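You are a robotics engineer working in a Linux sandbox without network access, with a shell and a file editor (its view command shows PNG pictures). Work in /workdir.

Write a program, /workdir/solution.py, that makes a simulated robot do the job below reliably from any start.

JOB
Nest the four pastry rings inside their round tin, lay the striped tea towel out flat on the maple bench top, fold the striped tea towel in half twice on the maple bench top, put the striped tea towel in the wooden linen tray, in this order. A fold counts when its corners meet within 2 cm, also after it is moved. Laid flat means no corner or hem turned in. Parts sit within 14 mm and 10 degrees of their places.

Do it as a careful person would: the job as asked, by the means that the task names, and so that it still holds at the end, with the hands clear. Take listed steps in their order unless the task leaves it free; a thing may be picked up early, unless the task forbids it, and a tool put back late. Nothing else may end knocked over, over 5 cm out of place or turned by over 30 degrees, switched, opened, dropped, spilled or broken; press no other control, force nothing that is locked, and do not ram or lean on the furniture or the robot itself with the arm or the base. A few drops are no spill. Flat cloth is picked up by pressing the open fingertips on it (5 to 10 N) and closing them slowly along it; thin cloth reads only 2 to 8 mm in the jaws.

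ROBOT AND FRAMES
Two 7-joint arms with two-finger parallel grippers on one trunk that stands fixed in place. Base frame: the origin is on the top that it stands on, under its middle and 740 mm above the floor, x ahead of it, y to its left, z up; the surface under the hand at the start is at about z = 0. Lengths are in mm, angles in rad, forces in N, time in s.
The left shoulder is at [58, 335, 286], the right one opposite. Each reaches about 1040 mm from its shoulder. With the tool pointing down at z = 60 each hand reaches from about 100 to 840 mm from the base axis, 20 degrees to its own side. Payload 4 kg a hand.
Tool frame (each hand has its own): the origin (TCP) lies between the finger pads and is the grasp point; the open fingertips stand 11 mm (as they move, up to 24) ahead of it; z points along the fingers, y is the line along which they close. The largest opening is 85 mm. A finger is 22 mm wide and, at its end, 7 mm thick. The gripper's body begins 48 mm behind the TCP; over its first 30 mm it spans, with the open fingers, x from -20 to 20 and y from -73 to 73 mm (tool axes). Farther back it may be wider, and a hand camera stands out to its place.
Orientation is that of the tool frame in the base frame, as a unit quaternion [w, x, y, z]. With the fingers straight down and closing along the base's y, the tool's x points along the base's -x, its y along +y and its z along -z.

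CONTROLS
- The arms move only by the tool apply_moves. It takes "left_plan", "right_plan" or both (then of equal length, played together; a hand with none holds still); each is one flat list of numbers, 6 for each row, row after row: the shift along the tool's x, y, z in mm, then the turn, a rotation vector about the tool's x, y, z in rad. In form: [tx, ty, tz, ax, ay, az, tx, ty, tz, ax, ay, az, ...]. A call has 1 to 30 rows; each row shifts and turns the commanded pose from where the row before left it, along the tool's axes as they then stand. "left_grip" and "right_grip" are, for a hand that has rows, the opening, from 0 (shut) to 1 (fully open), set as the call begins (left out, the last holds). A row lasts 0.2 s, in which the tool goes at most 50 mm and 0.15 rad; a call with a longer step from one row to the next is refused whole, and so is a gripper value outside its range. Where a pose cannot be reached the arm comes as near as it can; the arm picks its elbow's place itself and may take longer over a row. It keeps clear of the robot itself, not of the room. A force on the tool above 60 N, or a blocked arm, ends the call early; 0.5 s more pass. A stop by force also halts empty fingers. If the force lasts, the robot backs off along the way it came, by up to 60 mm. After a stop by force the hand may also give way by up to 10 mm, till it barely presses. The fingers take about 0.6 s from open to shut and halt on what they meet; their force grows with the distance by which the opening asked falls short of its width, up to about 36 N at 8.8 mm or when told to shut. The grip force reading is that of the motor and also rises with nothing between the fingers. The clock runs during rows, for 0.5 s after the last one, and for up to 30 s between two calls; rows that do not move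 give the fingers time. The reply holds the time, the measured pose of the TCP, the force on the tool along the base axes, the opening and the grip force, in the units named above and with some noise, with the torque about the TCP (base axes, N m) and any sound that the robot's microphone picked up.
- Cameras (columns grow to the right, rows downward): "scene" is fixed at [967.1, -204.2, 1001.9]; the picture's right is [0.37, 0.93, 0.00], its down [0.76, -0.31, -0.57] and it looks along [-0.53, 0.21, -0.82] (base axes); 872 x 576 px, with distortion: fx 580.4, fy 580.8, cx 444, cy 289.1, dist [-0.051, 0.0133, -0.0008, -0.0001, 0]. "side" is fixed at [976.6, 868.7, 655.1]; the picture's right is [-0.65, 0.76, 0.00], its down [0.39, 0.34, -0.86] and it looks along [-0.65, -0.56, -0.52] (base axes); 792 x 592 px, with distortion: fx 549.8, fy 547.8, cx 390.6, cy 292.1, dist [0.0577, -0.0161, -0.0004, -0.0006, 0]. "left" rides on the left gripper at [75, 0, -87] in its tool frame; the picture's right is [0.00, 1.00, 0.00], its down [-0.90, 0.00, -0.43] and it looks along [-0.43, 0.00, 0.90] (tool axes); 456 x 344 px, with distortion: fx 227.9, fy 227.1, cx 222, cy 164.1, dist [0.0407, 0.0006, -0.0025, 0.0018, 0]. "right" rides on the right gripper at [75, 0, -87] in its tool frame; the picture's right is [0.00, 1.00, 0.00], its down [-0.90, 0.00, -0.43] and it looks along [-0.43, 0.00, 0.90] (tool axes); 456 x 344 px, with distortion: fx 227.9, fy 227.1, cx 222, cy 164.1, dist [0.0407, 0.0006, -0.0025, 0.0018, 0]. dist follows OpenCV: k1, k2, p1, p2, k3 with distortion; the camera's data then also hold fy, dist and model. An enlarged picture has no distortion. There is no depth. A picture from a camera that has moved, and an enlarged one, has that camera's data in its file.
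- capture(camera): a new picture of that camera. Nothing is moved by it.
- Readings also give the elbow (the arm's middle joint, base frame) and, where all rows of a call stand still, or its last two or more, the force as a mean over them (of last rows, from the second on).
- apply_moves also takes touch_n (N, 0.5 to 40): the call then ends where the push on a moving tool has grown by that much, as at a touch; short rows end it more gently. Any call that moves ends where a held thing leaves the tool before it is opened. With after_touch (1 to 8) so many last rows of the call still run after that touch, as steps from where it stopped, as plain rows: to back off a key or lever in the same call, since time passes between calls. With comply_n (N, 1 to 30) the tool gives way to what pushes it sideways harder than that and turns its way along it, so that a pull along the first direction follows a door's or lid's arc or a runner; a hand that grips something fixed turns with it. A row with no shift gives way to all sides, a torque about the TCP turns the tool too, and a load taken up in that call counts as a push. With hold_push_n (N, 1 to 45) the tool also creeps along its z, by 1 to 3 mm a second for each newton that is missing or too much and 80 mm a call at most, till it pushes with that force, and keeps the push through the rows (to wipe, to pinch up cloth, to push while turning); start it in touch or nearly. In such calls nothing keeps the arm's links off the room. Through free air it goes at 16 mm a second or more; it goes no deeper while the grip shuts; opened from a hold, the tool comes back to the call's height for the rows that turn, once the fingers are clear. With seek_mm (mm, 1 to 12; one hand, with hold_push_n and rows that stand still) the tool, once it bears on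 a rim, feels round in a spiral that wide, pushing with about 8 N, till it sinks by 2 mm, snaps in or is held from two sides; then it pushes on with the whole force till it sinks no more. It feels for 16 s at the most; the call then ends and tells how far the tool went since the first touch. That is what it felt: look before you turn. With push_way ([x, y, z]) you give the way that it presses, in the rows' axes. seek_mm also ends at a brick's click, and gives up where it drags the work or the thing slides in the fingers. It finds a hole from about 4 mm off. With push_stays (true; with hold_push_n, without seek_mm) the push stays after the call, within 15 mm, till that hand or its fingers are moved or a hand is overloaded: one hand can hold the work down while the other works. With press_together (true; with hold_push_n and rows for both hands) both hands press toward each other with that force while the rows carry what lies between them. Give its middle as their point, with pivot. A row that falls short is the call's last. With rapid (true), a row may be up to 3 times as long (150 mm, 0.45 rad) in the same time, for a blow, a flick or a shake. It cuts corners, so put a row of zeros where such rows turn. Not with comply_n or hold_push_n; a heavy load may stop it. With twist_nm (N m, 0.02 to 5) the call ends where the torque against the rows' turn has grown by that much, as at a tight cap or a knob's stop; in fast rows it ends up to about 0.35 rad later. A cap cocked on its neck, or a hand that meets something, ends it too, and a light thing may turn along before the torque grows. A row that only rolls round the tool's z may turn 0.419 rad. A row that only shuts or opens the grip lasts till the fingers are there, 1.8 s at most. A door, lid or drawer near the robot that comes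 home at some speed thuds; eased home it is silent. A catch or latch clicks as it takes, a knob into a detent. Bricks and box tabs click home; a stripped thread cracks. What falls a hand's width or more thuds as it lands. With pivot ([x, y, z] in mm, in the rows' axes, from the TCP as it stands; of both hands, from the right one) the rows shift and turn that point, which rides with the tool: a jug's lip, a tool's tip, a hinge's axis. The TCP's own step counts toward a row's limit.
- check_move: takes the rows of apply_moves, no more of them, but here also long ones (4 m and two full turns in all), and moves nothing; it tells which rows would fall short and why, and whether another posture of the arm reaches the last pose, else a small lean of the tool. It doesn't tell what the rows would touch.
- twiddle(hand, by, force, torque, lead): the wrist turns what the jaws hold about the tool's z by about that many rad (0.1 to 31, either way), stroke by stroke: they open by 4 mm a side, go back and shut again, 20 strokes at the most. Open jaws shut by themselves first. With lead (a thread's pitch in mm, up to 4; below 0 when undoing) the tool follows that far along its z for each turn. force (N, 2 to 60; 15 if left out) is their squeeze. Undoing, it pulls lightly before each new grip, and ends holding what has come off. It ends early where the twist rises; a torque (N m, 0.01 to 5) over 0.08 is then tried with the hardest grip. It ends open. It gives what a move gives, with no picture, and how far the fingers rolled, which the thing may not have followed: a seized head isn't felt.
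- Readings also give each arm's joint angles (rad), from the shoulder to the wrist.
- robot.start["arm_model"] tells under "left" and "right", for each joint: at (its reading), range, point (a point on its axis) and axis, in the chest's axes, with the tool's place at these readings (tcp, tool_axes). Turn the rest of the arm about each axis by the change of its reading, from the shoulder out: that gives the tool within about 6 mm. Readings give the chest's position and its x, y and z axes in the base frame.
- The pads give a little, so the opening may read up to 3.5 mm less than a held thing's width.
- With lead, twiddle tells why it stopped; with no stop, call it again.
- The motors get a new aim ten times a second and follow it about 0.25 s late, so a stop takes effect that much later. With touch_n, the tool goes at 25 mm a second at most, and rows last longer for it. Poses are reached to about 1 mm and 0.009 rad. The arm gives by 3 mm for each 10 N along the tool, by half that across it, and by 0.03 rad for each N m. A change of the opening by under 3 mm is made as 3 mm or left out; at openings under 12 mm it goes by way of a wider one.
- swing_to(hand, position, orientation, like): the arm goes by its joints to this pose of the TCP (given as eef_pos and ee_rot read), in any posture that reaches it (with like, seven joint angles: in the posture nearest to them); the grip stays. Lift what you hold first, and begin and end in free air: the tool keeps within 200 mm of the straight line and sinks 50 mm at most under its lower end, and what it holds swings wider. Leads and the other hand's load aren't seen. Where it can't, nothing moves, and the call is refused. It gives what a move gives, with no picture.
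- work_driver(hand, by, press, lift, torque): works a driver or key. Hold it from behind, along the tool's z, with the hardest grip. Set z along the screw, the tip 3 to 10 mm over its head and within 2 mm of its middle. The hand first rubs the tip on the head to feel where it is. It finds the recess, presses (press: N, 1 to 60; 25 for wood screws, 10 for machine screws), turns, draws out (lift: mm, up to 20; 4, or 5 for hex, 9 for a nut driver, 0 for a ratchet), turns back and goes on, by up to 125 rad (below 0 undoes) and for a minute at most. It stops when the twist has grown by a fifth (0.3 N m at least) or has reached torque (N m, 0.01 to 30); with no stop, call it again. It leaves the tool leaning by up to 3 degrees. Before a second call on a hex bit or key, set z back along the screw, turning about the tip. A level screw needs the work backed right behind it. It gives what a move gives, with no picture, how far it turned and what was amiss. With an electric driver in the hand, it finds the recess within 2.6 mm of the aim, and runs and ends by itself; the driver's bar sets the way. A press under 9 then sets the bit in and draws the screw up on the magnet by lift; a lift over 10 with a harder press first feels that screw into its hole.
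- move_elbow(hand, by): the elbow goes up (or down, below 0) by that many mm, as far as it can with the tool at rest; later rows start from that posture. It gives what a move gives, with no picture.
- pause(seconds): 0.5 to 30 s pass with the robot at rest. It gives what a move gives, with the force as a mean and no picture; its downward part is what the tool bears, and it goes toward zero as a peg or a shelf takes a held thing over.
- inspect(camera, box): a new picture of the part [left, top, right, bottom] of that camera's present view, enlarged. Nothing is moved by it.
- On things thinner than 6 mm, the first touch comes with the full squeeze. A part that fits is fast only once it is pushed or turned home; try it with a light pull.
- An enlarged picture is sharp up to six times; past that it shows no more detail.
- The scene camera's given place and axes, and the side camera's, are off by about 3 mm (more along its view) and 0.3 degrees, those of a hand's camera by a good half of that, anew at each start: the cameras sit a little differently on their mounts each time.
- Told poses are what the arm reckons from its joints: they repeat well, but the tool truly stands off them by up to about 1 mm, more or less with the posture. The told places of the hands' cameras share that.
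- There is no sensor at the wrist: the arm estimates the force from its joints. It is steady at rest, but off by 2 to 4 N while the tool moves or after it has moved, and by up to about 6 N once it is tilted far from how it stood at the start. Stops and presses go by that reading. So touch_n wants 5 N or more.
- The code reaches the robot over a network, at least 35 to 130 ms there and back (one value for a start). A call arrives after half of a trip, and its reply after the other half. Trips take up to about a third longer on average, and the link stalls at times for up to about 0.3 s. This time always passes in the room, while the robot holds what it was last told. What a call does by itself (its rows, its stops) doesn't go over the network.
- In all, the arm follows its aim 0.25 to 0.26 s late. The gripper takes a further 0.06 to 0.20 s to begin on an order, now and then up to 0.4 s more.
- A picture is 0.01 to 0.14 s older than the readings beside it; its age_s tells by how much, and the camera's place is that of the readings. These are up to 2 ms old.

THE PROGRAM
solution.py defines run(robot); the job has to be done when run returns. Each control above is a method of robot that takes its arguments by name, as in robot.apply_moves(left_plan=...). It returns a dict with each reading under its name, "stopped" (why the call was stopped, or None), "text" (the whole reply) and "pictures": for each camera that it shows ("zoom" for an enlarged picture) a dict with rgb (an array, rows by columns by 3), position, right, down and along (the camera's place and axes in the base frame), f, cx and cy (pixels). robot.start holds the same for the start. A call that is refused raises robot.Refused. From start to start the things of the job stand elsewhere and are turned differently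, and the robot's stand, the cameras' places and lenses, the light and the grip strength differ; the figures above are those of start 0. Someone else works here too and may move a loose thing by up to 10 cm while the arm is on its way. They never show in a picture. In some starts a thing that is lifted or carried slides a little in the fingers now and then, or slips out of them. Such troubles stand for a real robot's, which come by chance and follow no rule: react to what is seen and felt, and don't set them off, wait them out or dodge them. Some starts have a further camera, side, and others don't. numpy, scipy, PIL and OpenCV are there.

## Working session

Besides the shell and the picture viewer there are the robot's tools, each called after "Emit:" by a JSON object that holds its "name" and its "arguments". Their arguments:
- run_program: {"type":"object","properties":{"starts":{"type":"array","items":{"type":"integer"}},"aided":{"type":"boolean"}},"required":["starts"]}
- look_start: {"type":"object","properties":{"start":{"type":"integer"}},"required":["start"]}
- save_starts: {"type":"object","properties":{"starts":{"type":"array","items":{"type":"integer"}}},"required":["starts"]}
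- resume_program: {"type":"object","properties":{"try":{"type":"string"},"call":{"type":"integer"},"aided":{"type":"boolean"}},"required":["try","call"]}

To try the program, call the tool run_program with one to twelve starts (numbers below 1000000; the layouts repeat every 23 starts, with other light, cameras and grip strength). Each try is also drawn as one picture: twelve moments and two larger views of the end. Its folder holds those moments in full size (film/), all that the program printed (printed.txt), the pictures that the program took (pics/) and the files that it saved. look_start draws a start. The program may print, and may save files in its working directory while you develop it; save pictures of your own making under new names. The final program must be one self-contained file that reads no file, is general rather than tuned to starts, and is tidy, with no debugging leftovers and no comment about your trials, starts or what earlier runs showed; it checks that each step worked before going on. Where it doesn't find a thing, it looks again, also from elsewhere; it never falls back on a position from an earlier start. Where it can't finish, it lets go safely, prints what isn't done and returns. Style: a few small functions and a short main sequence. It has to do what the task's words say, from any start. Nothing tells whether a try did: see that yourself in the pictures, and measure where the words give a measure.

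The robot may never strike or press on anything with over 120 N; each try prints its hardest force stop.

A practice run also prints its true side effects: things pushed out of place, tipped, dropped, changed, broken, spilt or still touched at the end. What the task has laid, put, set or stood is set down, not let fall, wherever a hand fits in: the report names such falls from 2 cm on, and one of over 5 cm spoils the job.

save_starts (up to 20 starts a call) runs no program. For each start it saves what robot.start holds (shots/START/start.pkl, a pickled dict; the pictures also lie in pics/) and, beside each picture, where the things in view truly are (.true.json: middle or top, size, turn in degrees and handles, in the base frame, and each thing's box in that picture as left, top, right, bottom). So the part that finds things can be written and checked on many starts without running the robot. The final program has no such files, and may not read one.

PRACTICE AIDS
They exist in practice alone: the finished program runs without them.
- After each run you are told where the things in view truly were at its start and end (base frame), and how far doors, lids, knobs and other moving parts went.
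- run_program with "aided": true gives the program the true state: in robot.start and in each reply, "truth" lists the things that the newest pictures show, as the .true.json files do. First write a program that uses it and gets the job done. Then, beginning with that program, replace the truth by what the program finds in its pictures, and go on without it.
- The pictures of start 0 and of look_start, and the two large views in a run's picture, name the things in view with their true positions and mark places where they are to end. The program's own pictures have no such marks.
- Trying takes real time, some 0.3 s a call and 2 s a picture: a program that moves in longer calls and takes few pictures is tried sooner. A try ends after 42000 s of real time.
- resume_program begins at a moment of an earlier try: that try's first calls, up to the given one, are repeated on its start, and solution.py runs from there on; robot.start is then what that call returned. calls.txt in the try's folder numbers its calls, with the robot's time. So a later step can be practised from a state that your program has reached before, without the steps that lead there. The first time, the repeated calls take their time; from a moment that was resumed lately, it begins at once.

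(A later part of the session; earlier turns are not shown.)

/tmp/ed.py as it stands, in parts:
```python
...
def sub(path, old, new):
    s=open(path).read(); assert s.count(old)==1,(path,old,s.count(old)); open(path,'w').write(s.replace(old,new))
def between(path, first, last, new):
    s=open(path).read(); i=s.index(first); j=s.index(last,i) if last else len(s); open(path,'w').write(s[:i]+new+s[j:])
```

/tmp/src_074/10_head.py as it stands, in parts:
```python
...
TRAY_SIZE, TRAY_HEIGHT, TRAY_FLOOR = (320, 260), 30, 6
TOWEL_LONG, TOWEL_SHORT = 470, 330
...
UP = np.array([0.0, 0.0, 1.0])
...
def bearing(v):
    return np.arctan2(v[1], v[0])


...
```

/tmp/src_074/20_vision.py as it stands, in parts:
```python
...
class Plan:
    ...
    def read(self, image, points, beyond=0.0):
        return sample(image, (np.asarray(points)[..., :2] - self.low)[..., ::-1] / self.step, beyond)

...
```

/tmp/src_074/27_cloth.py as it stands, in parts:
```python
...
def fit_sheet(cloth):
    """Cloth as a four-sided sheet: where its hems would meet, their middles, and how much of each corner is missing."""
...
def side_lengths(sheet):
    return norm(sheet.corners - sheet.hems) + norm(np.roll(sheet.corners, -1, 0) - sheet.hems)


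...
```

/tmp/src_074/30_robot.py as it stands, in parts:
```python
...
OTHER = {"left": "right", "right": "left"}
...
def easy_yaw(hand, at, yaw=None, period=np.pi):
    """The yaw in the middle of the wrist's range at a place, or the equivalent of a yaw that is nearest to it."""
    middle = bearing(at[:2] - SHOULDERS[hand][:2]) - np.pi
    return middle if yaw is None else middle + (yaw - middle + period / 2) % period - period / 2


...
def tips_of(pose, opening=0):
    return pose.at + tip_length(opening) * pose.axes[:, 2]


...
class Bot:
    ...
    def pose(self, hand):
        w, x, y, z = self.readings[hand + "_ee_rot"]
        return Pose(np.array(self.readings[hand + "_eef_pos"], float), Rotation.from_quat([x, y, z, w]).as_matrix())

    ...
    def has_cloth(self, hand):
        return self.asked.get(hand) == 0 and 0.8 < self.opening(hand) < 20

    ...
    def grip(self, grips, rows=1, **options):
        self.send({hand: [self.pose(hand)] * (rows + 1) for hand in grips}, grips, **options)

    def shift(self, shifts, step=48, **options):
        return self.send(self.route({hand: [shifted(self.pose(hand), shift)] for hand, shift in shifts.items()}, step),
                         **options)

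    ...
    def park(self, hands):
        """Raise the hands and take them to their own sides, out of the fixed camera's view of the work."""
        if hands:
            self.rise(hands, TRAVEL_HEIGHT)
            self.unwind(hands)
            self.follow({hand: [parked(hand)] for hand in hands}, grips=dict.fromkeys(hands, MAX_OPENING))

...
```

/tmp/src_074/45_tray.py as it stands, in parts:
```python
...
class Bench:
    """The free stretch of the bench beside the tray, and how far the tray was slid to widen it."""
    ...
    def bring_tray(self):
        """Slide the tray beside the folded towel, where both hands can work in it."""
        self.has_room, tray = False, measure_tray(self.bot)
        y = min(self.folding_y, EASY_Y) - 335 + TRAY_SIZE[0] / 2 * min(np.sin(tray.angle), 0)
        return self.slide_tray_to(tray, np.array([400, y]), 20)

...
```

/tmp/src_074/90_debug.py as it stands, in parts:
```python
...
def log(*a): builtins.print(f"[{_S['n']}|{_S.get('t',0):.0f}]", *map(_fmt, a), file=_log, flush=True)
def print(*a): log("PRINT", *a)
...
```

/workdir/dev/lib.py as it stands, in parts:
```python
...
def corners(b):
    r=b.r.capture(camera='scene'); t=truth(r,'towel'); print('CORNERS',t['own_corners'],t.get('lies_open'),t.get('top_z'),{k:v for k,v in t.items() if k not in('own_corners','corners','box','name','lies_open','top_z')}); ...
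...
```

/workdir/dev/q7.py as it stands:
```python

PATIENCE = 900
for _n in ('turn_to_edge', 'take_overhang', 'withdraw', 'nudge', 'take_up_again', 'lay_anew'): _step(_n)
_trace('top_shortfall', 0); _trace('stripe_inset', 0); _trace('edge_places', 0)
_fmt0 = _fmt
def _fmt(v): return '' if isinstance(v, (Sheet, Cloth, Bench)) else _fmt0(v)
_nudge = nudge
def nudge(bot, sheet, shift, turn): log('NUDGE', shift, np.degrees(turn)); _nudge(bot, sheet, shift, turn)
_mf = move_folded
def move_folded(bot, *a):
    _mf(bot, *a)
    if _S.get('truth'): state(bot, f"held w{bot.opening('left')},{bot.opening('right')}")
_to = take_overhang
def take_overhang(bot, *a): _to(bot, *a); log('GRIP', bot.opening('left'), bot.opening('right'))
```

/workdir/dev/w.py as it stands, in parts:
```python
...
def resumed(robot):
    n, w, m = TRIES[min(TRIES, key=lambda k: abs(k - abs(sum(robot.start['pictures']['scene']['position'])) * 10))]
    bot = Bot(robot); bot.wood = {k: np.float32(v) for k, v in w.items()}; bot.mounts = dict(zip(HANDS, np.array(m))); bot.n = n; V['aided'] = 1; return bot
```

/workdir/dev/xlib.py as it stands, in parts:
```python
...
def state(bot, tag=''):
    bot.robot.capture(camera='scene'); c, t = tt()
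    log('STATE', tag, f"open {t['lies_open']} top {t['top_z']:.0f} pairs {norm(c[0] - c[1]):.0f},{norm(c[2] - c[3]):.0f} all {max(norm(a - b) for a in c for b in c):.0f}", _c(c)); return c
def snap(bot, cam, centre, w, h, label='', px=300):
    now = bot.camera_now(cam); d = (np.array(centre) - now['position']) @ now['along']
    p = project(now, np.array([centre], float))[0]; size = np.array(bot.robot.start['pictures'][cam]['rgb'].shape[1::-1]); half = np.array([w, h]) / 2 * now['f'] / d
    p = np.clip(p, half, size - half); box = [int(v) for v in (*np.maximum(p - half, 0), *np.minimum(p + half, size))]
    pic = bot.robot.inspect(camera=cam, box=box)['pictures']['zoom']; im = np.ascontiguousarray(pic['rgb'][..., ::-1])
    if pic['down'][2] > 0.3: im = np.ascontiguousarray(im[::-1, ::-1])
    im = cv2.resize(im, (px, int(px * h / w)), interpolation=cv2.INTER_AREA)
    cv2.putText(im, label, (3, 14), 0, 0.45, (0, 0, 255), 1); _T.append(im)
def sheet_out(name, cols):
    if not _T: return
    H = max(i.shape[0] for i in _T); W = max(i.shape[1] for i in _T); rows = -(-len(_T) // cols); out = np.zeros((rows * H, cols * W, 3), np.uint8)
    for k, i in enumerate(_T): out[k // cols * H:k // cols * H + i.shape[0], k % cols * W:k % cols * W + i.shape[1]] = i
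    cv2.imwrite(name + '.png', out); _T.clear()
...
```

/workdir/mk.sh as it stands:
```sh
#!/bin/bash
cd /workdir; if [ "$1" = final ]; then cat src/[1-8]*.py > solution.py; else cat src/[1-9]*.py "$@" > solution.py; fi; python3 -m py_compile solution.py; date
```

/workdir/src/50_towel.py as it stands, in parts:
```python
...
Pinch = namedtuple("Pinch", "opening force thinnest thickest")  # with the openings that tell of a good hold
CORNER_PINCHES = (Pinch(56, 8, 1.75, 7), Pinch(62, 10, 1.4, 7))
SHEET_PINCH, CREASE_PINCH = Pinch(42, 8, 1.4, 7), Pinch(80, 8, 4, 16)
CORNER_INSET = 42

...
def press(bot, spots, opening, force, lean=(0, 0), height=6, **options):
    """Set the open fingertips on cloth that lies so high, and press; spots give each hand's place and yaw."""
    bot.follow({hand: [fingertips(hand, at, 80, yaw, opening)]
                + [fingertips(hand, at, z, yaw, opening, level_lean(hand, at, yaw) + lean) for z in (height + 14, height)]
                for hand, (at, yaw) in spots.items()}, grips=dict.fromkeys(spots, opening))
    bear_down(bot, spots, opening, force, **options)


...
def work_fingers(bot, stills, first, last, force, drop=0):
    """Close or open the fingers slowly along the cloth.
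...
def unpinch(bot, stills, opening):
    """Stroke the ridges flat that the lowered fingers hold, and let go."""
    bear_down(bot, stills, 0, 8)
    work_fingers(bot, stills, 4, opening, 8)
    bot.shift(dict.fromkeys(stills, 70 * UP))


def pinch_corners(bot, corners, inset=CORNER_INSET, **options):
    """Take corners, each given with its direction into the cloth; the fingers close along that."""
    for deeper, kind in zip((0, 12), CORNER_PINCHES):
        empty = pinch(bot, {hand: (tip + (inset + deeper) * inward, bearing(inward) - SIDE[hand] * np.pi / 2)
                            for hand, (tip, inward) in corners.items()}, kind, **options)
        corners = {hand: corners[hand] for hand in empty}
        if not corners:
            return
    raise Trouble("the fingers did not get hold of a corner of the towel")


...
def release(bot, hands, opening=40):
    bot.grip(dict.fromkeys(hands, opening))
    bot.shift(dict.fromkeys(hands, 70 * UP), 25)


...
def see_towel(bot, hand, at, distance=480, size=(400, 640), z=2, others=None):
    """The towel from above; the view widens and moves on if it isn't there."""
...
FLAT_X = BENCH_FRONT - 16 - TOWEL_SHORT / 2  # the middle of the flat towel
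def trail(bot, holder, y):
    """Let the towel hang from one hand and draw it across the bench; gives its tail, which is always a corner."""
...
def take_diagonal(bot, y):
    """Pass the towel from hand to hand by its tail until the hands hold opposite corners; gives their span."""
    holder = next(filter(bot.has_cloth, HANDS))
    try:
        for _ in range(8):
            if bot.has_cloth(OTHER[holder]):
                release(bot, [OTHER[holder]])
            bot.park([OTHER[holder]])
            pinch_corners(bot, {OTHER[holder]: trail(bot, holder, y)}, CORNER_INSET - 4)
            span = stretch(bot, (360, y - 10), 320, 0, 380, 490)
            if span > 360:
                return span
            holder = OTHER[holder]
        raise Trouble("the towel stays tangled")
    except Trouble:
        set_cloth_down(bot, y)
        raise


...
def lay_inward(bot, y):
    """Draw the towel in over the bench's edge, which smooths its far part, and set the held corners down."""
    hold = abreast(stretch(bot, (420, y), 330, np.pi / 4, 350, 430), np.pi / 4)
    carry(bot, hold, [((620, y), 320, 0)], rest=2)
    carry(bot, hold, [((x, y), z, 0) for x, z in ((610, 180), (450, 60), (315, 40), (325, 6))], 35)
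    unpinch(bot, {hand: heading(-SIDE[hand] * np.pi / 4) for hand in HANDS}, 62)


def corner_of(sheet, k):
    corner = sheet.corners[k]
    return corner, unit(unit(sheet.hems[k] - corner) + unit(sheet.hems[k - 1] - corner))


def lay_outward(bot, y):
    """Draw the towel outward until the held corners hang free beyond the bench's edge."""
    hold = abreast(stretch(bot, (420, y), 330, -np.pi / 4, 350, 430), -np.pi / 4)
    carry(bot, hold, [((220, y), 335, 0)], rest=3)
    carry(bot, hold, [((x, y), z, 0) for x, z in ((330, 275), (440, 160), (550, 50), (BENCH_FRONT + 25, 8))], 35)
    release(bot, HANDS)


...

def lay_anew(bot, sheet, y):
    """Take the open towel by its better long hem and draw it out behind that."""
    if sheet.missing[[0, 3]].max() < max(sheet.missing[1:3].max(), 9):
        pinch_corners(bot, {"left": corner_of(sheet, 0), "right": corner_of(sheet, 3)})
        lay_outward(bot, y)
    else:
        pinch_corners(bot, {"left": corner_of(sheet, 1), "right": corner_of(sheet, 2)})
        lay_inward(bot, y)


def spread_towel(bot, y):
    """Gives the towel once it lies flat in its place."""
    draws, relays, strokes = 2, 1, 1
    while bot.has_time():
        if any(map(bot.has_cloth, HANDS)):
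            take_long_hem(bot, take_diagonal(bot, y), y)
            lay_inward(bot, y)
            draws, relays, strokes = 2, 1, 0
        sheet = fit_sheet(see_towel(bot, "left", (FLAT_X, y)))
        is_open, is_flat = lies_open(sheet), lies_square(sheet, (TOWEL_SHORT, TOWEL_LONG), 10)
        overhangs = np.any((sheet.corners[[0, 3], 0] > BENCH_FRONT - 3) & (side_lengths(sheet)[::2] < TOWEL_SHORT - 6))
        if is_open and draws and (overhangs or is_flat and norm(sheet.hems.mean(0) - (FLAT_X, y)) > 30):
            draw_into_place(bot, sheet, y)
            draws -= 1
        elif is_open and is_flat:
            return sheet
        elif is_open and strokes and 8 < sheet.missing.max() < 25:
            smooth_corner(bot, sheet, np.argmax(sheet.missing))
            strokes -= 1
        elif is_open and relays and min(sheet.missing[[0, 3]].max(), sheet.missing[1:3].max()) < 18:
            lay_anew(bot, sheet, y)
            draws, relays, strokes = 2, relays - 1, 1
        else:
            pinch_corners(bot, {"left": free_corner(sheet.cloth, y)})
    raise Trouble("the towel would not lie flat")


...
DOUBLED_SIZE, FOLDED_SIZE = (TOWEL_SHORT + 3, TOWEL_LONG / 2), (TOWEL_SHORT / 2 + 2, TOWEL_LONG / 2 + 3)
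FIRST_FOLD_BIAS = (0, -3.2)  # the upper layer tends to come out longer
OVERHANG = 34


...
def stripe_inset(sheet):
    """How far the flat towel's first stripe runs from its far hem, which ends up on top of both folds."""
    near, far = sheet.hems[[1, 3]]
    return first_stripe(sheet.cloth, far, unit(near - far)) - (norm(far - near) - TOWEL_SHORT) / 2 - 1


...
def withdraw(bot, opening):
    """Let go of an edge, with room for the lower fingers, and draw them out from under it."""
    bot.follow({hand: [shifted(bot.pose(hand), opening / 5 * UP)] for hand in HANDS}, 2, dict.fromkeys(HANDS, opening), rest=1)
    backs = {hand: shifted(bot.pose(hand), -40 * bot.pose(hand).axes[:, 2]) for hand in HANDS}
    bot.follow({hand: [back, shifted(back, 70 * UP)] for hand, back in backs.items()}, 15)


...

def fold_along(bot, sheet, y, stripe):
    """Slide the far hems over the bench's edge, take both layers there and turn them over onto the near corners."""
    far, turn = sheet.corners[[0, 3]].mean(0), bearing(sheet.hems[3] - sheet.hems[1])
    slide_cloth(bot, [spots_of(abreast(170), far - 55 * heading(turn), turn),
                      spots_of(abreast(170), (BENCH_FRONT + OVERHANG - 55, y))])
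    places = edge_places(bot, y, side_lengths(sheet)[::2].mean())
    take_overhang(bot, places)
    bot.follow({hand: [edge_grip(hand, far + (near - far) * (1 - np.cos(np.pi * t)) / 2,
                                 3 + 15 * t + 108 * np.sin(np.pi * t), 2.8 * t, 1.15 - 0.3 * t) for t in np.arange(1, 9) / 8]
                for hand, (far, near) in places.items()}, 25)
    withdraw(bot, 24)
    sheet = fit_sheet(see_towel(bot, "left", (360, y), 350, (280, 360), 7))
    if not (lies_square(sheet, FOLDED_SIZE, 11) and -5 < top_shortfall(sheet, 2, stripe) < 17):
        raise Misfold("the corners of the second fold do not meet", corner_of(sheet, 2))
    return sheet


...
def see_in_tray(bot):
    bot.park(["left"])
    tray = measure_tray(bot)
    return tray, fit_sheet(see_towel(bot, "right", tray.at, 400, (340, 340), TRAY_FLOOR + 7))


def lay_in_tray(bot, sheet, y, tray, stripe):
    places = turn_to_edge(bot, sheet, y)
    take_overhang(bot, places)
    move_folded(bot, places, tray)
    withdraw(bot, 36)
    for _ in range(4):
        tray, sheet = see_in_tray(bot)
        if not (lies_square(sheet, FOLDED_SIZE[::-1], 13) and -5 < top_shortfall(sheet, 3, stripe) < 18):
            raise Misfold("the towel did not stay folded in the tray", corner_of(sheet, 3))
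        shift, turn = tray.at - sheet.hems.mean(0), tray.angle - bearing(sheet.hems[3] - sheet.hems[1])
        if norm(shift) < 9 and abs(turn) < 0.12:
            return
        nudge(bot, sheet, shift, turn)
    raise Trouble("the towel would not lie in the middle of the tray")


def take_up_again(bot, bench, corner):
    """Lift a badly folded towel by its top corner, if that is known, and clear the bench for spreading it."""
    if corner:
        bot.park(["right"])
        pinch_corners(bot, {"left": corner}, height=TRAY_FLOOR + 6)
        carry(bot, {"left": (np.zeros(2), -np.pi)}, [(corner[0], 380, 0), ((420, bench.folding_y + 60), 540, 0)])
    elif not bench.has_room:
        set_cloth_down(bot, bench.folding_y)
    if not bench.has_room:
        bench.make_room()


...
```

View /workdir/v/out.png

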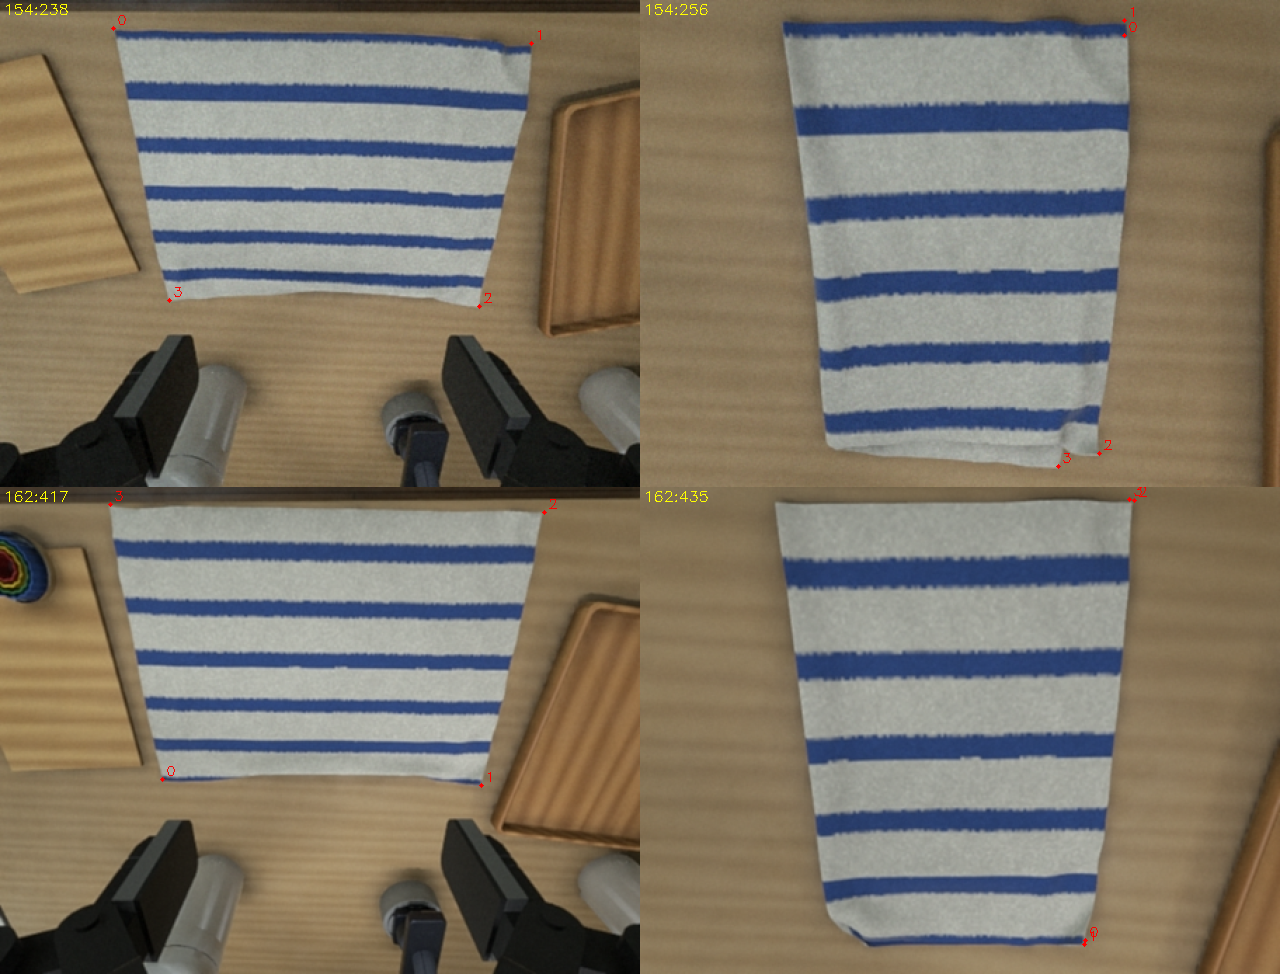

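```bash
cd /workdir; cat > dev/g4.py <<'EOF'

def scene_shot(bot, at, tag, w=260, h=200): snap(bot, 'scene', np.array(at, float), w, h, tag, 300)
def top_pinch(bot, hand, at, yaw, opening, first, step, reopen):
    press(bot, {hand: (at, easy_yaw(hand, at, yaw))}, opening, 8)
    work_fingers(bot, {hand: (0, 0)}, opening, 9, 8)
    bot.shift({hand: first * UP}); bot.grip({hand: 0}); seq = [(round(tips_of(bot.pose(hand))[2]), bot.opening(hand))]
    for _ in range(7):
        if bot.opening(hand) < 3.3: break
        bot.shift({hand: step * UP}, grips={hand: bot.opening(hand) + reopen}); bot.grip({hand: 0})
        seq.append((round(tips_of(bot.pose(hand))[2]), bot.opening(hand)))
    bot.shift({hand: 60 * UP}, 15); log('CLIMB', opening, first, step, str(seq), 'then', bot.opening(hand), bot.readings[hand + '_grasp_force'])
    state(bot, 'up'); scene_shot(bot, (*at, 30), f'{opening} {bot.opening(hand)}', 300, 225)
    bot.shift({hand: -(tips_of(bot.pose(hand))[2] - 7) * UP}, 15)
    if bot.has_cloth(hand): unpinch(bot, {hand: np.zeros(2)}, opening + 4)
    else: release(bot, [hand])
def _run(robot):
    bot = resumed(robot)
    try:
        sheet = fit_sheet(see_towel(bot, "left", (FLAT_X, 105), 480, (400, 340), 5)); bot.park(['right'])
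        for k, opening in ((2, 44), (3, 56)):
            corner, inward = corner_of(sheet, k)
            top_pinch(bot, 'left', corner + 42 * inward, bearing(inward) + np.pi / 2, opening, 5, 2, 5)
        for dx, dy, opening, yaw in ((0, 50, 36, 0), (-60, 120, 44, 0), (60, 120, 30, 0), (0, 170, 56, 0), (-90, 170, 36, 1.57), (100, 60, 44, 1.57)):
            top_pinch(bot, 'left', sheet.hems[2] + (dx, dy), yaw, opening, 5, 2, 5)
    except Trouble as t: print(t)
    finally: sheet_out('exp', 4)
EOF
./mk.sh dev/xlib.py dev/hooks.py dev/w.py dev/q7.py dev/g4.py
```

```text
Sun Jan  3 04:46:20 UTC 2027
```

Emit:
{"name": "resume_program", "arguments": {"try": "074_start153", "call": 278, "aided": true}}

```text
start 153: the program ran to its end; ended at 562 s after 170 calls; force stops 0; side effects: none; picture: runs/077_start153/film.png
truly, at the start (base frame, mm): shallow round tin middle [525.0, 498.0, 16.0], turned 116.0 degrees; red pastry ring middle [397.0, 450.0, 24.0], turned -90.0 degrees; yellow pastry ring middle [332.0, 372.0, 24.0], turned 5.0 degrees; green pastry ring middle [312.0, 448.0, 24.0], turned -90.0 degrees; blue pastry ring middle [338.0, 232.0, 14.0], turned 8.0 degrees; striped tea towel middle [360.0, 0.0, 21.0], its own corners [[359.0, 38.0, 1.0], [265.0, -87.0, 1.0], [388.0, -59.0, 20.0], [489.0, 133.0, 2.0]], 21% lying open; maple bench top top [182.0, 30.0, 0.0], turned 90.0 degrees; wooden linen tray top [348.0, -394.0, 6.0], turned 86.0 degrees; long drying board middle [402.0, 400.0, 5.0], turned 90.0 degrees
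truly, at the end (base frame, mm): shallow round tin middle [509.0, 469.0, 17.0], turned 115.0 degrees; red pastry ring middle [509.0, 469.0, 27.0], turned -7.0 degrees; yellow pastry ring middle [510.0, 468.0, 27.0], turned 51.0 degrees; green pastry ring middle [509.0, 469.0, 27.0], turned -98.0 degrees; blue pastry ring middle [509.0, 468.0, 27.0], turned 93.0 degrees; striped tea towel middle [410.0, 96.0, 8.0], its own corners [[559.0, -17.0, 1.0], [518.0, 12.0, 49.0], [238.0, 12.0, 1.0], [256.0, 55.0, 1.0]], 40% lying open; maple bench top top [182.0, 30.0, 0.0], turned 90.0 degrees; wooden linen tray top [348.0, -394.0, 6.0], turned 86.0 degrees; wooden linen tray middle [348.0, -394.0, 15.0], turned 86.0 degrees; long drying board middle [402.0, 400.0, 5.0], turned 90.0 degrees; cream bakery box right back ear middle [315.0, 66.0, -308.0], turned to 0.0 degrees (shut 90.0, open 0.0); cream bakery box right side middle [315.0, -32.0, -308.0], turned to 0.0 degrees (shut 90.0, open 0.0)
truly, parts that move: cream bakery box right lid wing turns from 90 (shut) to 0 (open) degrees: 0 at the start, 0 to 0 on the way, 0 at the end; cream bakery box right back ear turns from 90 (shut) to 0 (open) degrees: 0 at the start, 0 to 0 on the way, 0 at the end; cream bakery box right side turns from 90 (shut) to 0 (open) degrees: 0 at the start, 0 to 0 on the way, 0 at the end; cream bakery box right front ear turns from 90 (shut) to 0 (open) degrees: -0 at the start, -0 to -0 on the way, -0 at the end
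```

```bash
cd /workdir; grep -v "^\[[0-9|]*\]    mv" runs/077_start153/log.txt | cut -c1-220
```

```text
[1|383]     swing_to
[3|384] SEEN open 0.51 top 15 area 0.52 miss [1,1,4,2] len [337,239,333,237] pairs 7,11 all 336 T [[557,-3,1],[559,-9,5],[226,-9,3],[223,1,1]] S [[565,226],[228,230],[227,-9],[560,-11]]
[14|398] CLIMB 44 5 2 [(5, 2.3)] then 2.30 31.60
[15|398] STATE up open 0.47 top 77 pairs 15,11 all 303 [[539,-13,1],[532,-26,4],[241,16,45],[246,24,39]]
[34|420] CLIMB 56 5 2 [(3, 2.7)] then 2.70 23.80
[35|420] STATE up open 0.46 top 87 pairs 33,29 all 308 [[526,5,49],[531,-19,71],[231,-22,1],[251,-1,1]]
[55|443] CLIMB 36 5 2 [(4, 2.1)] then 2.10 26.50
[56|443] STATE up open 0.45 top 74 pairs 43,48 all 281 [[536,-12,1],[519,-51,1],[265,-51,1],[255,-4,1]]
[75|465] CLIMB 44 5 2 [(4, 3.1)] then 3.10 32.20
[76|465] STATE up open 0.36 top 82 pairs 44,52 all 307 [[539,-30,1],[498,-45,1],[237,-5,1],[242,47,1]]
[95|486] CLIMB 30 5 2 [(4, 2.3)] then 2.30 31.60
[96|486] STATE up open 0.32 top 80 pairs 43,63 all 304 [[548,-2,1],[510,-22,2],[249,-19,1],[248,44,1]]
[115|506] CLIMB 56 5 2 [(6, 2.3)] then 2.30 21.10
[116|506] STATE up open 0.36 top 86 pairs 44,62 all 309 [[549,-13,1],[508,-28,2],[244,13,1],[252,74,1]]
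[137|531] CLIMB 36 5 2 [(6, 1.3)] then 1.30 23.90
[138|531] STATE up open 0.37 top 68 pairs 43,38 all 324 [[550,-16,1],[510,-32,2],[231,38,1],[254,68,1]]
[157|554] CLIMB 44 5 2 [(3, 2.1)] then 2.10 32.20
[158|554] STATE up open 0.38 top 95 pairs 102,47 all 310 [[547,-20,1],[528,17,94],[239,11,1],[256,55,1]]
[167|562] real 866.73
```

View /workdir/runs/077_start153/exp.png

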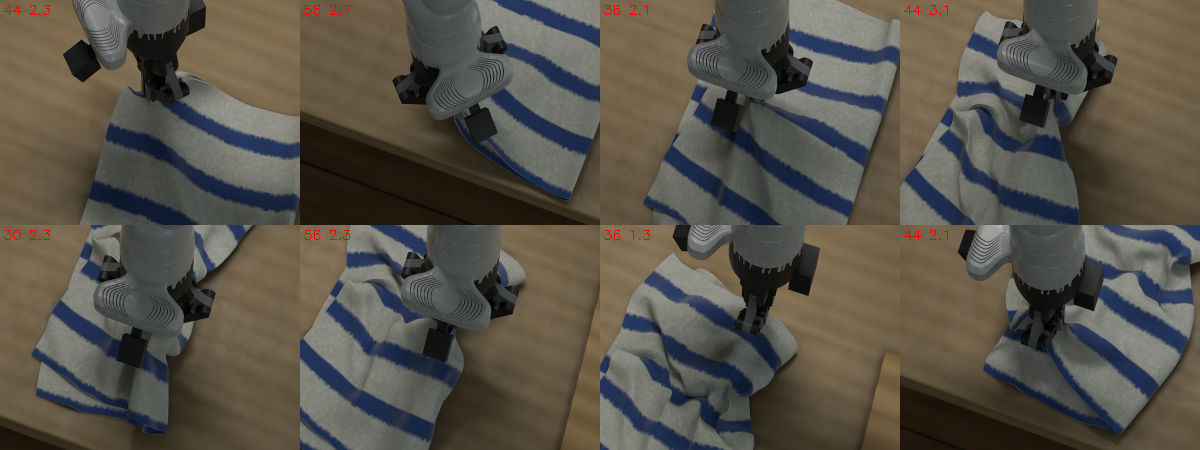

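```bash
cd /workdir; cat > dev/relays.py <<'EOF'
import glob,re,sys
for pat in sys.argv[1:]:
  for d in sorted(glob.glob(f'/workdir/runs/{pat}_*')):
    L=[l for l in open(d+'/log.txt') if '   mv' not in l]; last=None
    for i,l in enumerate(L):
        if 'SEEN' in l: last=l
        if 'STEP lay_anew' in l or ('STEP lay_outward' in l and 'lay_anew' not in ''.join(L[max(0,i-6):i])):
            after=[]
            for m in L[i+1:]:
                if 'STAGE flat' in m: after.append('FLAT'); break
                if 'STEP trail' in m or 'STEP lay_anew' in m: after.append('NO'); break
                if 'STEP lay_inward' in m: after.append('I')
                if 'SEEN' in m: after.append(' '.join(re.findall(r'miss (\S+) len (\S+)',m)[0]) if 'miss' in m else '?')
            print(d[-12:], re.findall(r'area \S+ miss \S+ len \S+',last)[0], '->', *after[-2:], 'I' if 'I' in after else '')
EOF
python3 dev/relays.py 074; ls runs | cut -d_ -f1 | uniq -c | awk '$1>=6'
```

```text
074_start152 area 1.00 miss [2,18,3,1] len [339,445,327,471] -> [4,2,3,6] [335,477,334,470] FLAT 
074_start153 area 0.91 miss [3,6,4,2] len [309,435,330,471] -> [5,6,3,6] [336,475,333,473] FLAT 
074_start154 area 1.01 miss [5,2,12,2] len [331,472,333,469] -> [10,3,10,1] [332,475,335,468] NO 
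074_start155 area 0.91 miss [2,3,12,1] len [338,489,296,427] -> [4,3,3,18] [336,475,333,445] NO 
074_start155 area 0.87 miss [3,7,2,4] len [338,437,268,428] -> [6,5,4,30] [336,473,333,461] NO 
074_start155 area 1.00 miss [4,28,1,2] len [323,469,330,467] -> [3,31,4,2] [324,468,334,471] NO 
074_start155 area 1.00 miss [7,28,4,1] len [328,468,330,470] -> 
074_start156 area 0.93 miss [1,1,15,6] len [297,467,305,462] -> [3,3,4,6] [333,474,332,468] FLAT 
074_start160 area 0.97 miss [0,3,6,1] len [298,475,336,470] -> [1,4,4,3] [335,475,336,466] FLAT 
074_start161 area 0.84 miss [6,12,7,1] len [325,467,224,470] -> [5,5,6,3] [334,476,333,469] FLAT 
074_start162 area 0.98 miss [6,5,10,6] len [338,471,314,470] -> [5,6,1,4] [340,473,328,475] FLAT 
074_start163 area 0.95 miss [0,5,1,6] len [337,466,271,478] -> [7,5,7,9] [335,477,337,472] FLAT 
      6 006
     12 007
     12 010
      6 011
      6 012
     10 014
      9 017
     12 019
     12 020
     12 023
     12 025
     12 029
     12 043
     12 049
      8 054
      8 065
     12 067
     12 074
```

```bash
cd /workdir; cat /tmp/ed.py; python3 - <<'EOF'
exec(open('/tmp/ed.py').read())
p='src/50_towel.py'
sub(p,'''SHEET_PINCH, CREASE_PINCH = Pinch(42, 8, 1.4, 7), Pinch(80, 8, 4, 16)
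''','''TOP_PINCHES = (Pinch(28, 8, 1.2, 7), Pinch(36, 8, 1.2, 7), Pinch(48, 8, 1.2, 7))  # a low ridge has one layer only
SHEET_PINCH = Pinch(42, 8, 1.4, 7)
''')
sub(p,'''def pinch_corners(bot, corners, inset=CORNER_INSET, **options):''','''def pinch_corners(bot, corners, kinds=CORNER_PINCHES, inset=CORNER_INSET, **options):''')
sub(p,'''zip((0, 12), CORNER_PINCHES)''','''zip((0, 12, 6), kinds)''')
sub(p,'''        for _ in range(8):
            if bot.has_cloth(OTHER[holder]):''','''        for kinds in [CORNER_PINCHES] * 2 + [TOP_PINCHES] * 6:
            if bot.has_cloth(OTHER[holder]):''')
sub(p,'''trail(bot, holder, y)}, CORNER_INSET - 4)''','''trail(bot, holder, y)}, kinds, CORNER_INSET - 4)''')
sub(p,'''pinch_corners(bot, {"left": corner}, height=TRAY_FLOOR + 6)''','''pinch_corners(bot, {"left": corner}, TOP_PINCHES, height=TRAY_FLOOR + 6)''')
between(p,'def lay_anew(','def spread_towel(','''def is_whole(sheet, hem, slack):
    """Whether a long hem shows its full length and both its corners."""
    return side_lengths(sheet)[hem] > TOWEL_LONG - 20 and sheet.missing[[hem, hem - 3]].max() < slack


def lay_anew(bot, sheet, y):
    """Take the open towel by a long hem that is whole, and draw it out behind that."""
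    if is_whole(sheet, 3, 9):
        pinch_corners(bot, {"left": corner_of(sheet, 0), "right": corner_of(sheet, 3)})
        lay_outward(bot, y)
    else:
        pinch_corners(bot, {"left": corner_of(sheet, 1), "right": corner_of(sheet, 2)})
        lay_inward(bot, y)


''')
EOF
grep -n "def lay_anew" -B8 -A18 src/50_towel.py
```

```text
import re
def sub(path, old, new):
    s=open(path).read(); assert s.count(old)==1,(path,old,s.count(old)); open(path,'w').write(s.replace(old,new))
def between(path, first, last, new):
    s=open(path).read(); i=s.index(first); j=s.index(last,i) if last else len(s); open(path,'w').write(s[:i]+new+s[j:])
272-            and np.abs(side_lengths(sheet) - np.tile(size, 2)).max() < slack + 3)
273-
274-
275-def is_whole(sheet, hem, slack):
276-    """Whether a long hem shows its full length and both its corners."""
277-    return side_lengths(sheet)[hem] > TOWEL_LONG - 20 and sheet.missing[[hem, hem - 3]].max() < slack
278-
279-
280:def lay_anew(bot, sheet, y):
281-    """Take the open towel by a long hem that is whole, and draw it out behind that."""
282-    if is_whole(sheet, 3, 9):
283-        pinch_corners(bot, {"left": corner_of(sheet, 0), "right": corner_of(sheet, 3)})
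284-        lay_outward(bot, y)
285-    else:
286-        pinch_corners(bot, {"left": corner_of(sheet, 1), "right": corner_of(sheet, 2)})
287-        lay_inward(bot, y)
288-
289-
290-def spread_towel(bot, y):
291-    """Gives the towel once it lies flat in its place."""
292-    draws, relays, strokes = 2, 1, 1
293-    while bot.has_time():
294-        if any(map(bot.has_cloth, HANDS)):
295-            take_long_hem(bot, take_diagonal(bot, y), y)
296-            lay_inward(bot, y)
297-            draws, relays, strokes = 2, 1, 0
298-        sheet = fit_sheet(see_towel(bot, "left", (FLAT_X, y)))
```

```bash
cd /workdir; python3 - <<'EOF'
exec(open('/tmp/ed.py').read())
p='src/50_towel.py'
sub(p,'''relays and min(sheet.missing[[0, 3]].max(), sheet.missing[1:3].max()) < 18:''','''relays and (is_whole(sheet, 3, 9) or is_whole(sheet, 1, 12)):''')
sub(p,'''FIRST_FOLD_BIAS = (0, -3.2)  # the upper layer tends to come out longer
''','''FIRST_FOLD_BIAS = (0, -3.2)  # the upper layer tends to come out longer
SECOND_FOLD_BIAS = (0, -4)  # the top corner is aimed between those under it
''')
sub(p,'''def fold_along(bot''','''def pat_corners(bot, hand, sheet, k, height):
    """Press down the stacked corners, of which the topmost tends to stand up."""
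    corner, inward = corner_of(sheet, k)
    for at in (corner + 20 * inward, corner + 7 * inward):
        press(bot, {hand: (at, easy_yaw(hand, at, bearing(inward) + np.pi / 2))}, 4, 8, height=height)
        bot.shift({hand: 25 * UP})


def see_folded(bot, y):
    return fit_sheet(see_towel(bot, "left", (360, y), 350, (280, 360), 7))


def fold_along(bot''')
sub(p,'''far + (near - far) * (1''','''far + (near + SECOND_FOLD_BIAS - far) * (1''')
sub(p,'''    sheet = fit_sheet(see_towel(bot, "left", (360, y), 350, (280, 360), 7))
    if not''','''    pat_corners(bot, "left", see_folded(bot, y), 2, 10)
    sheet = see_folded(bot, y)
    if not''')
sub(p,'''    withdraw(bot, 36)
    for _ in range(4):''','''    withdraw(bot, 36)
    pat_corners(bot, "right", see_in_tray(bot)[1], 3, TRAY_FLOOR + 10)
    for _ in range(4):''')
EOF
cat > dev/g5.py <<'EOF'

def scene_shot(bot, at, tag, w=260, h=200): snap(bot, 'scene', np.array(at, float), w, h, tag, 400)
_pc = pat_corners
def pat_corners(bot, hand, sheet, k, height):
    scene_shot(bot, (*sheet.corners[k], 10), 'before pat', 130, 100); _pc(bot, hand, sheet, k, height); state(bot, 'patted')
def _run(robot):
    bot = resumed(robot); bench = Bench(bot); bench.middle = 105
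    try:
        sheet = fit_sheet(see_towel(bot, "left", (FLAT_X, 105), 480, (400, 340), 5)); stripe = stripe_inset(sheet)
        sheet = fold_along(bot, sheet, 105, stripe); scene_shot(bot, (360, 105, 10), 'folded', 360, 270)
        tray = bench.bring_tray(); lay_in_tray(bot, sheet, 105, tray, stripe); scene_shot(bot, (*tray.at, 20), 'end', 400, 300)
        tray, sheet = see_in_tray(bot); bench.tray_aside = tray.at + (-50, -200)
        take_up_again(bot, bench, corner_of(sheet, 3)); state(bot, 'taken up')
        take_diagonal(bot, 105); state(bot, 'diagonal'); scene_shot(bot, (360, 105, 200), 'diagonal', 640, 480)
    except Trouble as t: print(t)
    finally: sheet_out('exp', 3)
EOF
./mk.sh dev/xlib.py dev/hooks.py dev/w.py dev/q7.py dev/g5.py; grep -n "slide_tray\|measure_wooden" runs/074_start153/log.txt | cut -c1-200
```

```text
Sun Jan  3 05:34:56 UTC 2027
206:[154|186] < measure_wooden Rect([404.0, 400.0] -2.0 [270, 190]) TRUE [[402.00,400.00,5.00],0]
208:[156|188] < measure_wooden Rect([350.0, -392.0] -4.0 [320, 260]) TRUE [[348.00,-394.00,15.00],0]
382:[300|430] < measure_wooden Rect([348.0, -392.0] -4.0 [320, 260]) TRUE [[348.00,-394.00,15.00],0]
383:[300|430] STEP slide_tray
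392:[309|445] < measure_wooden Rect([400.0, -242.0] -4.0 [320, 260]) TRUE [[399.00,-242.00,15.00],0]
423:[332|500] < measure_wooden Rect([400.0, -242.0] -4.0 [320, 260]) TRUE [[400.00,-242.00,15.00],0]
436:[342|514] < measure_wooden Rect([400.0, -242.0] -4.0 [320, 260]) TRUE [[400.00,-242.00,15.00],0]
442:[346|517] < measure_wooden Rect([400.0, -242.0] -4.0 [320, 260]) TRUE [[400.00,-242.00,15.00],0]
443:[346|517] STEP slide_tray
451:[354|530] < measure_wooden Rect([350.0, -392.0] -4.0 [320, 260]) TRUE [[348.00,-392.00,15.00],0]
```

Emit:
{"name": "resume_program", "arguments": {"try": "074_start153", "call": 278, "aided": true}}

```text
start 153: the program ran to its end; ended at 560 s after 106 calls; force stops 0; side effects: linen tray was pushed out of place; picture: runs/078_start153/film.png
truly, at the start (base frame, mm): shallow round tin middle [525.0, 498.0, 16.0], turned 116.0 degrees; red pastry ring middle [397.0, 450.0, 24.0], turned -90.0 degrees; yellow pastry ring middle [332.0, 372.0, 24.0], turned 5.0 degrees; green pastry ring middle [312.0, 448.0, 24.0], turned -90.0 degrees; blue pastry ring middle [338.0, 232.0, 14.0], turned 8.0 degrees; striped tea towel middle [360.0, 0.0, 21.0], its own corners [[359.0, 38.0, 1.0], [265.0, -87.0, 1.0], [388.0, -59.0, 20.0], [489.0, 133.0, 2.0]], 21% lying open; maple bench top top [182.0, 30.0, 0.0], turned 90.0 degrees; wooden linen tray top [348.0, -394.0, 6.0], turned 86.0 degrees; long drying board middle [402.0, 400.0, 5.0], turned 90.0 degrees
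truly, at the end (base frame, mm): shallow round tin middle [509.0, 469.0, 17.0], turned 115.0 degrees; red pastry ring middle [509.0, 469.0, 27.0], turned -7.0 degrees; yellow pastry ring middle [510.0, 468.0, 27.0], turned 51.0 degrees; green pastry ring middle [509.0, 469.0, 27.0], turned -98.0 degrees; blue pastry ring middle [509.0, 468.0, 27.0], turned 93.0 degrees; striped tea towel middle [401.0, -246.0, 10.0], its own corners [[506.0, -315.0, 23.0], [511.0, -333.0, 10.0], [509.0, -332.0, 9.0], [508.0, -332.0, 7.0]], 26% lying open; maple bench top top [182.0, 30.0, 0.0], turned 90.0 degrees; wooden linen tray top [398.0, -242.0, 6.0], turned 86.0 degrees; wooden linen tray middle [398.0, -242.0, 15.0], turned 86.0 degrees; cream bakery box right front ear middle [315.0, -132.0, -308.0], turned to -0.0 degrees (shut 90.0, open 0.0)
truly, parts that move: cream bakery box right back ear turns from 90 (shut) to 0 (open) degrees: 0 at the start, 0 to 0 on the way, 0 at the end; cream bakery box right side turns from 90 (shut) to 0 (open) degrees: 0 at the start, 0 to 0 on the way, 0 at the end; cream bakery box right lid wing turns from 90 (shut) to 0 (open) degrees: 0 at the start, 0 to 0 on the way, 0 at the end; cream bakery box right front ear turns from 90 (shut) to 0 (open) degrees: -0 at the start, -0 to -0 on the way, -0 at the end
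```

```bash
cd /workdir; grep -v "^\[[0-9|]*\]    mv" runs/078_start153/log.txt | cut -c1-220; tail -22 runs/078_start153/log.txt | cut -c1-200
```

```text
[1|383]     swing_to
[3|384] SEEN open 0.51 top 15 area 0.52 miss [1,1,3,2] len [337,239,332,237] pairs 7,11 all 336 T [[557,-3,1],[559,-9,5],[226,-9,3],[223,1,1]] S [[565,226],[229,230],[229,-10],[560,-11]]
[3|384] < stripe_inset 55.99
[3|384] STEP fold_along
[3|384] STEP slide_cloth
[12|399] SEEN open 0.49 top 15 area 0.46 miss [1,1,3,2] len [299,238,302,240] pairs 16,11 all 334 T [[593,-6,-17],[606,-12,-10],[275,-14,3],[272,-4,1]] S [[576,224],[278,225],[275,-12],[577,-16]]
[12|399] < edge_places {left:[[594.0, 199.8],[295.4, 201.2]],right:[[594.0, 7.3],[290.2, 11.3]]}
[12|399] STEP take_overhang
[16|408] GRIP 2.70 2.70
[17|413] STEP withdraw
[21|426]     swing_to
[23|433] SEEN open 0.26 top 23 area 0.26 miss [2,3,3,5] len [164,241,165,237] pairs 29,10 all 30 T [[289,-4,23],[270,-14,3],[271,-12,2],[268,-3,1]] S [[444,216],[281,227],[271,-14],[436,-21]]
[31|442] STATE patted open 0.26 top 18 pairs 18,9 all 19 [[284,-7,13],[270,-14,4],[271,-13,2],[269,-4,1]]
[34|444] SEEN open 0.26 top 18 area 0.26 miss [2,2,2,5] len [166,241,165,237] pairs 18,9 all 19 T [[284,-7,13],[270,-14,4],[271,-13,2],[269,-4,1]] S [[445,216],[279,227],[271,-14],[436,-21]]
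[34|444] < top_shortfall 9.51
[37|446] < measure_wooden Rect([350.0, -392.0] -4.0 [320, 260]) TRUE [[348.00,-394.00,15.00],0]
[37|446] STEP slide_tray
[45|462] < measure_wooden Rect([398.0, -242.0] -4.0 [320, 260]) TRUE [[397.00,-242.00,15.00],0]
[45|462] STEP lay_in_tray
[45|462] STEP turn_to_edge
[45|462] STEP slide_cloth
[55|482] SEEN open 0.26 top 17 area 0.22 miss [0,2,3,1] len [199,164,208,164] pairs 19,10 all 22 T [[604,32,6],[606,18,-7],[605,19,-8],[596,16,-6]] S [[576,182],[377,188],[368,24],[577,18]]
[55|482] < edge_places {left:[[593.9, 157.5],[399.5, 163.8]],right:[[593.9, 41.6],[381.9, 47.9]]}
[55|482] STEP take_overhang
[59|492] GRIP 10.50 4.00
[59|492] STEP move_folded
[63|505] STATE held w10.5,4.0 open 0.25 top 46 pairs 13,8 all 13 [[490,-308,37],[494,-316,46],[492,-316,43],[485,-319,41]]
[63|505] STEP withdraw
[68|516] < measure_wooden Rect([400.0, -242.0] -4.0 [320, 260]) TRUE [[398.00,-242.00,15.00],0]
[70|519] SEEN open 0.26 top 26 area 0.26 miss [4,2,0,3] len [233,164,234,166] pairs 21,3 all 24 T [[496,-313,23],[501,-330,12],[500,-330,10],[499,-331,7]] S [[510,-164],[277,-156],[270,-320],[505,-330]]
[78|527] STATE patted open 0.26 top 26 pairs 22,2 all 23 [[497,-313,22],[502,-331,10],[500,-330,9],[499,-330,7]]
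[82|531] < measure_wooden Rect([400.0, -242.0] -4.0 [320, 260]) TRUE [[398.00,-242.00,15.00],0]
[84|533] SEEN open 0.26 top 26 area 0.26 miss [4,2,1,2] len [234,165,232,166] pairs 22,2 all 23 T [[497,-313,22],[502,-331,10],[500,-330,9],[499,-330,7]] S [[510,-165],[277,-156],[270,-321],[502,-330]]
[84|533] < top_shortfall 13.26
[84|533] NUDGE [11.0, 1.4] -1.83
[84|533] STEP nudge
[93|545] < measure_wooden Rect([400.0, -242.0] -4.0 [320, 260]) TRUE [[398.00,-242.00,15.00],0]
[95|547] SEEN open 0.26 top 27 area 0.26 miss [4,3,1,2] len [236,165,231,168] pairs 23,2 all 23 T [[506,-315,23],[511,-333,10],[509,-332,9],[508,-332,7]] S [[525,-167],[289,-152],[281,-316],[511,-334]]
[95|547] < top_shortfall 14.01
[95|547] STAGE tray [[401.00,-246.00,10.00],[398.00,-242.00,15.00]]
[99|549] < measure_wooden Rect([400.0, -242.0] -4.0 [320, 260]) TRUE [[398.00,-242.00,15.00],0]
[101|551] SEEN open 0.26 top 27 area 0.26 miss [4,2,1,3] len [236,165,231,168] pairs 23,2 all 23 T [[506,-315,23],[511,-333,10],[509,-332,9],[508,-332,7]] S [[525,-167],[289,-152],[281,-316],[512,-334]]
[101|551] STEP take_up_again
[103|560] PRINT the left hand did not get to its goal
[103|560] real 698.43
[86|537]    mv r[435,-238,28] F[0,0,4] w60.5/0.8 j[-0.0,0.7,-0.4] 5
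[87|539]    mv r[435,-238,28] F[0,-1,8] w60.9/1.2 j[-0.0,0.7,-0.4] 5
[88|540]    mv r[447,-238,28] F[-3,0,6] w60.9/1.3 j[-0.0,0.7,-0.4] 3
[89|541]    mv r[447,-239,95] F[-2,-1,-1] w60.5/0.1 j[-0.1,0.6,-0.5] 3
[90|542]    mv l[300,640,330] F[0,0,-2] w85.3/0.0 j[-0.5,0.2,0.5] 1
[91|543]    mv r[447,-239,120] F[-1,-2,2] w60.5/0.1 j[-0.1,0.5,-0.5] 1
[92|545]    mv r[403,-289,424] F[0,-1,0] w85.3/0.1 j[-0.3,0.1,-0.5] 8
[93|545] < measure_wooden Rect([400.0, -242.0] -4.0 [320, 260]) TRUE [[398.00,-242.00,15.00],0]
[94|547]    mv l[300,639,330] F[-1,1,1] w85.3/0.0 j[-0.5,0.2,0.5] r[400,-242,306] F[-2,0,0] w85.3/0.1 j[-0.3,0.2,-0.6] 4
[95|547] SEEN open 0.26 top 27 area 0.26 miss [4,3,1,2] len [236,165,231,168] pairs 23,2 all 23 T [[506,-315,23],[511,-333,10],[509,-332,9],[508,-332,7]] S [[525,-167],[289,-152],[281,-316],[511,-334]
[95|547] < top_shortfall 14.01
[95|547] STAGE tray [[401.00,-246.00,10.00],[398.00,-242.00,15.00]]
[97|548]    mv l[300,640,330] F[-1,0,0] w85.3/0.0 j[-0.5,0.2,0.5] 1
[98|549]    mv r[402,-290,424] F[-1,0,1] w85.3/0.1 j[-0.4,0.1,-0.6] 4
[99|549] < measure_wooden Rect([400.0, -242.0] -4.0 [320, 260]) TRUE [[398.00,-242.00,15.00],0]
[100|551]    mv l[300,640,330] F[-1,0,0] w85.3/0.1 j[-0.5,0.2,0.5] r[399,-242,306] F[-1,0,1] w85.3/0.0 j[-0.3,0.2,-0.6] 4
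[101|551] SEEN open 0.26 top 27 area 0.26 miss [4,2,1,3] len [236,165,231,168] pairs 23,2 all 23 T [[506,-315,23],[511,-333,10],[509,-332,9],[508,-332,7]] S [[525,-167],[289,-152],[281,-316],[512,-334
[101|551] STEP take_up_again
[102|553]    mv r[400,-442,329] F[-1,0,1] w85.3/0.2 j[-0.6,0.1,-0.3] 5
[103|560]    mv l[485,-298,68] F[1,1,0] w27.9/0.1 j[0.9,1.5,-0.6] 29 left hand out of reach, approached as far as the arm can: row 28 (row 28: joint 4 at its end (1 is at the shoulder); short by 17.0 
[103|560] PRINT the left hand did not get to its goal
[103|560] real 698.43
```

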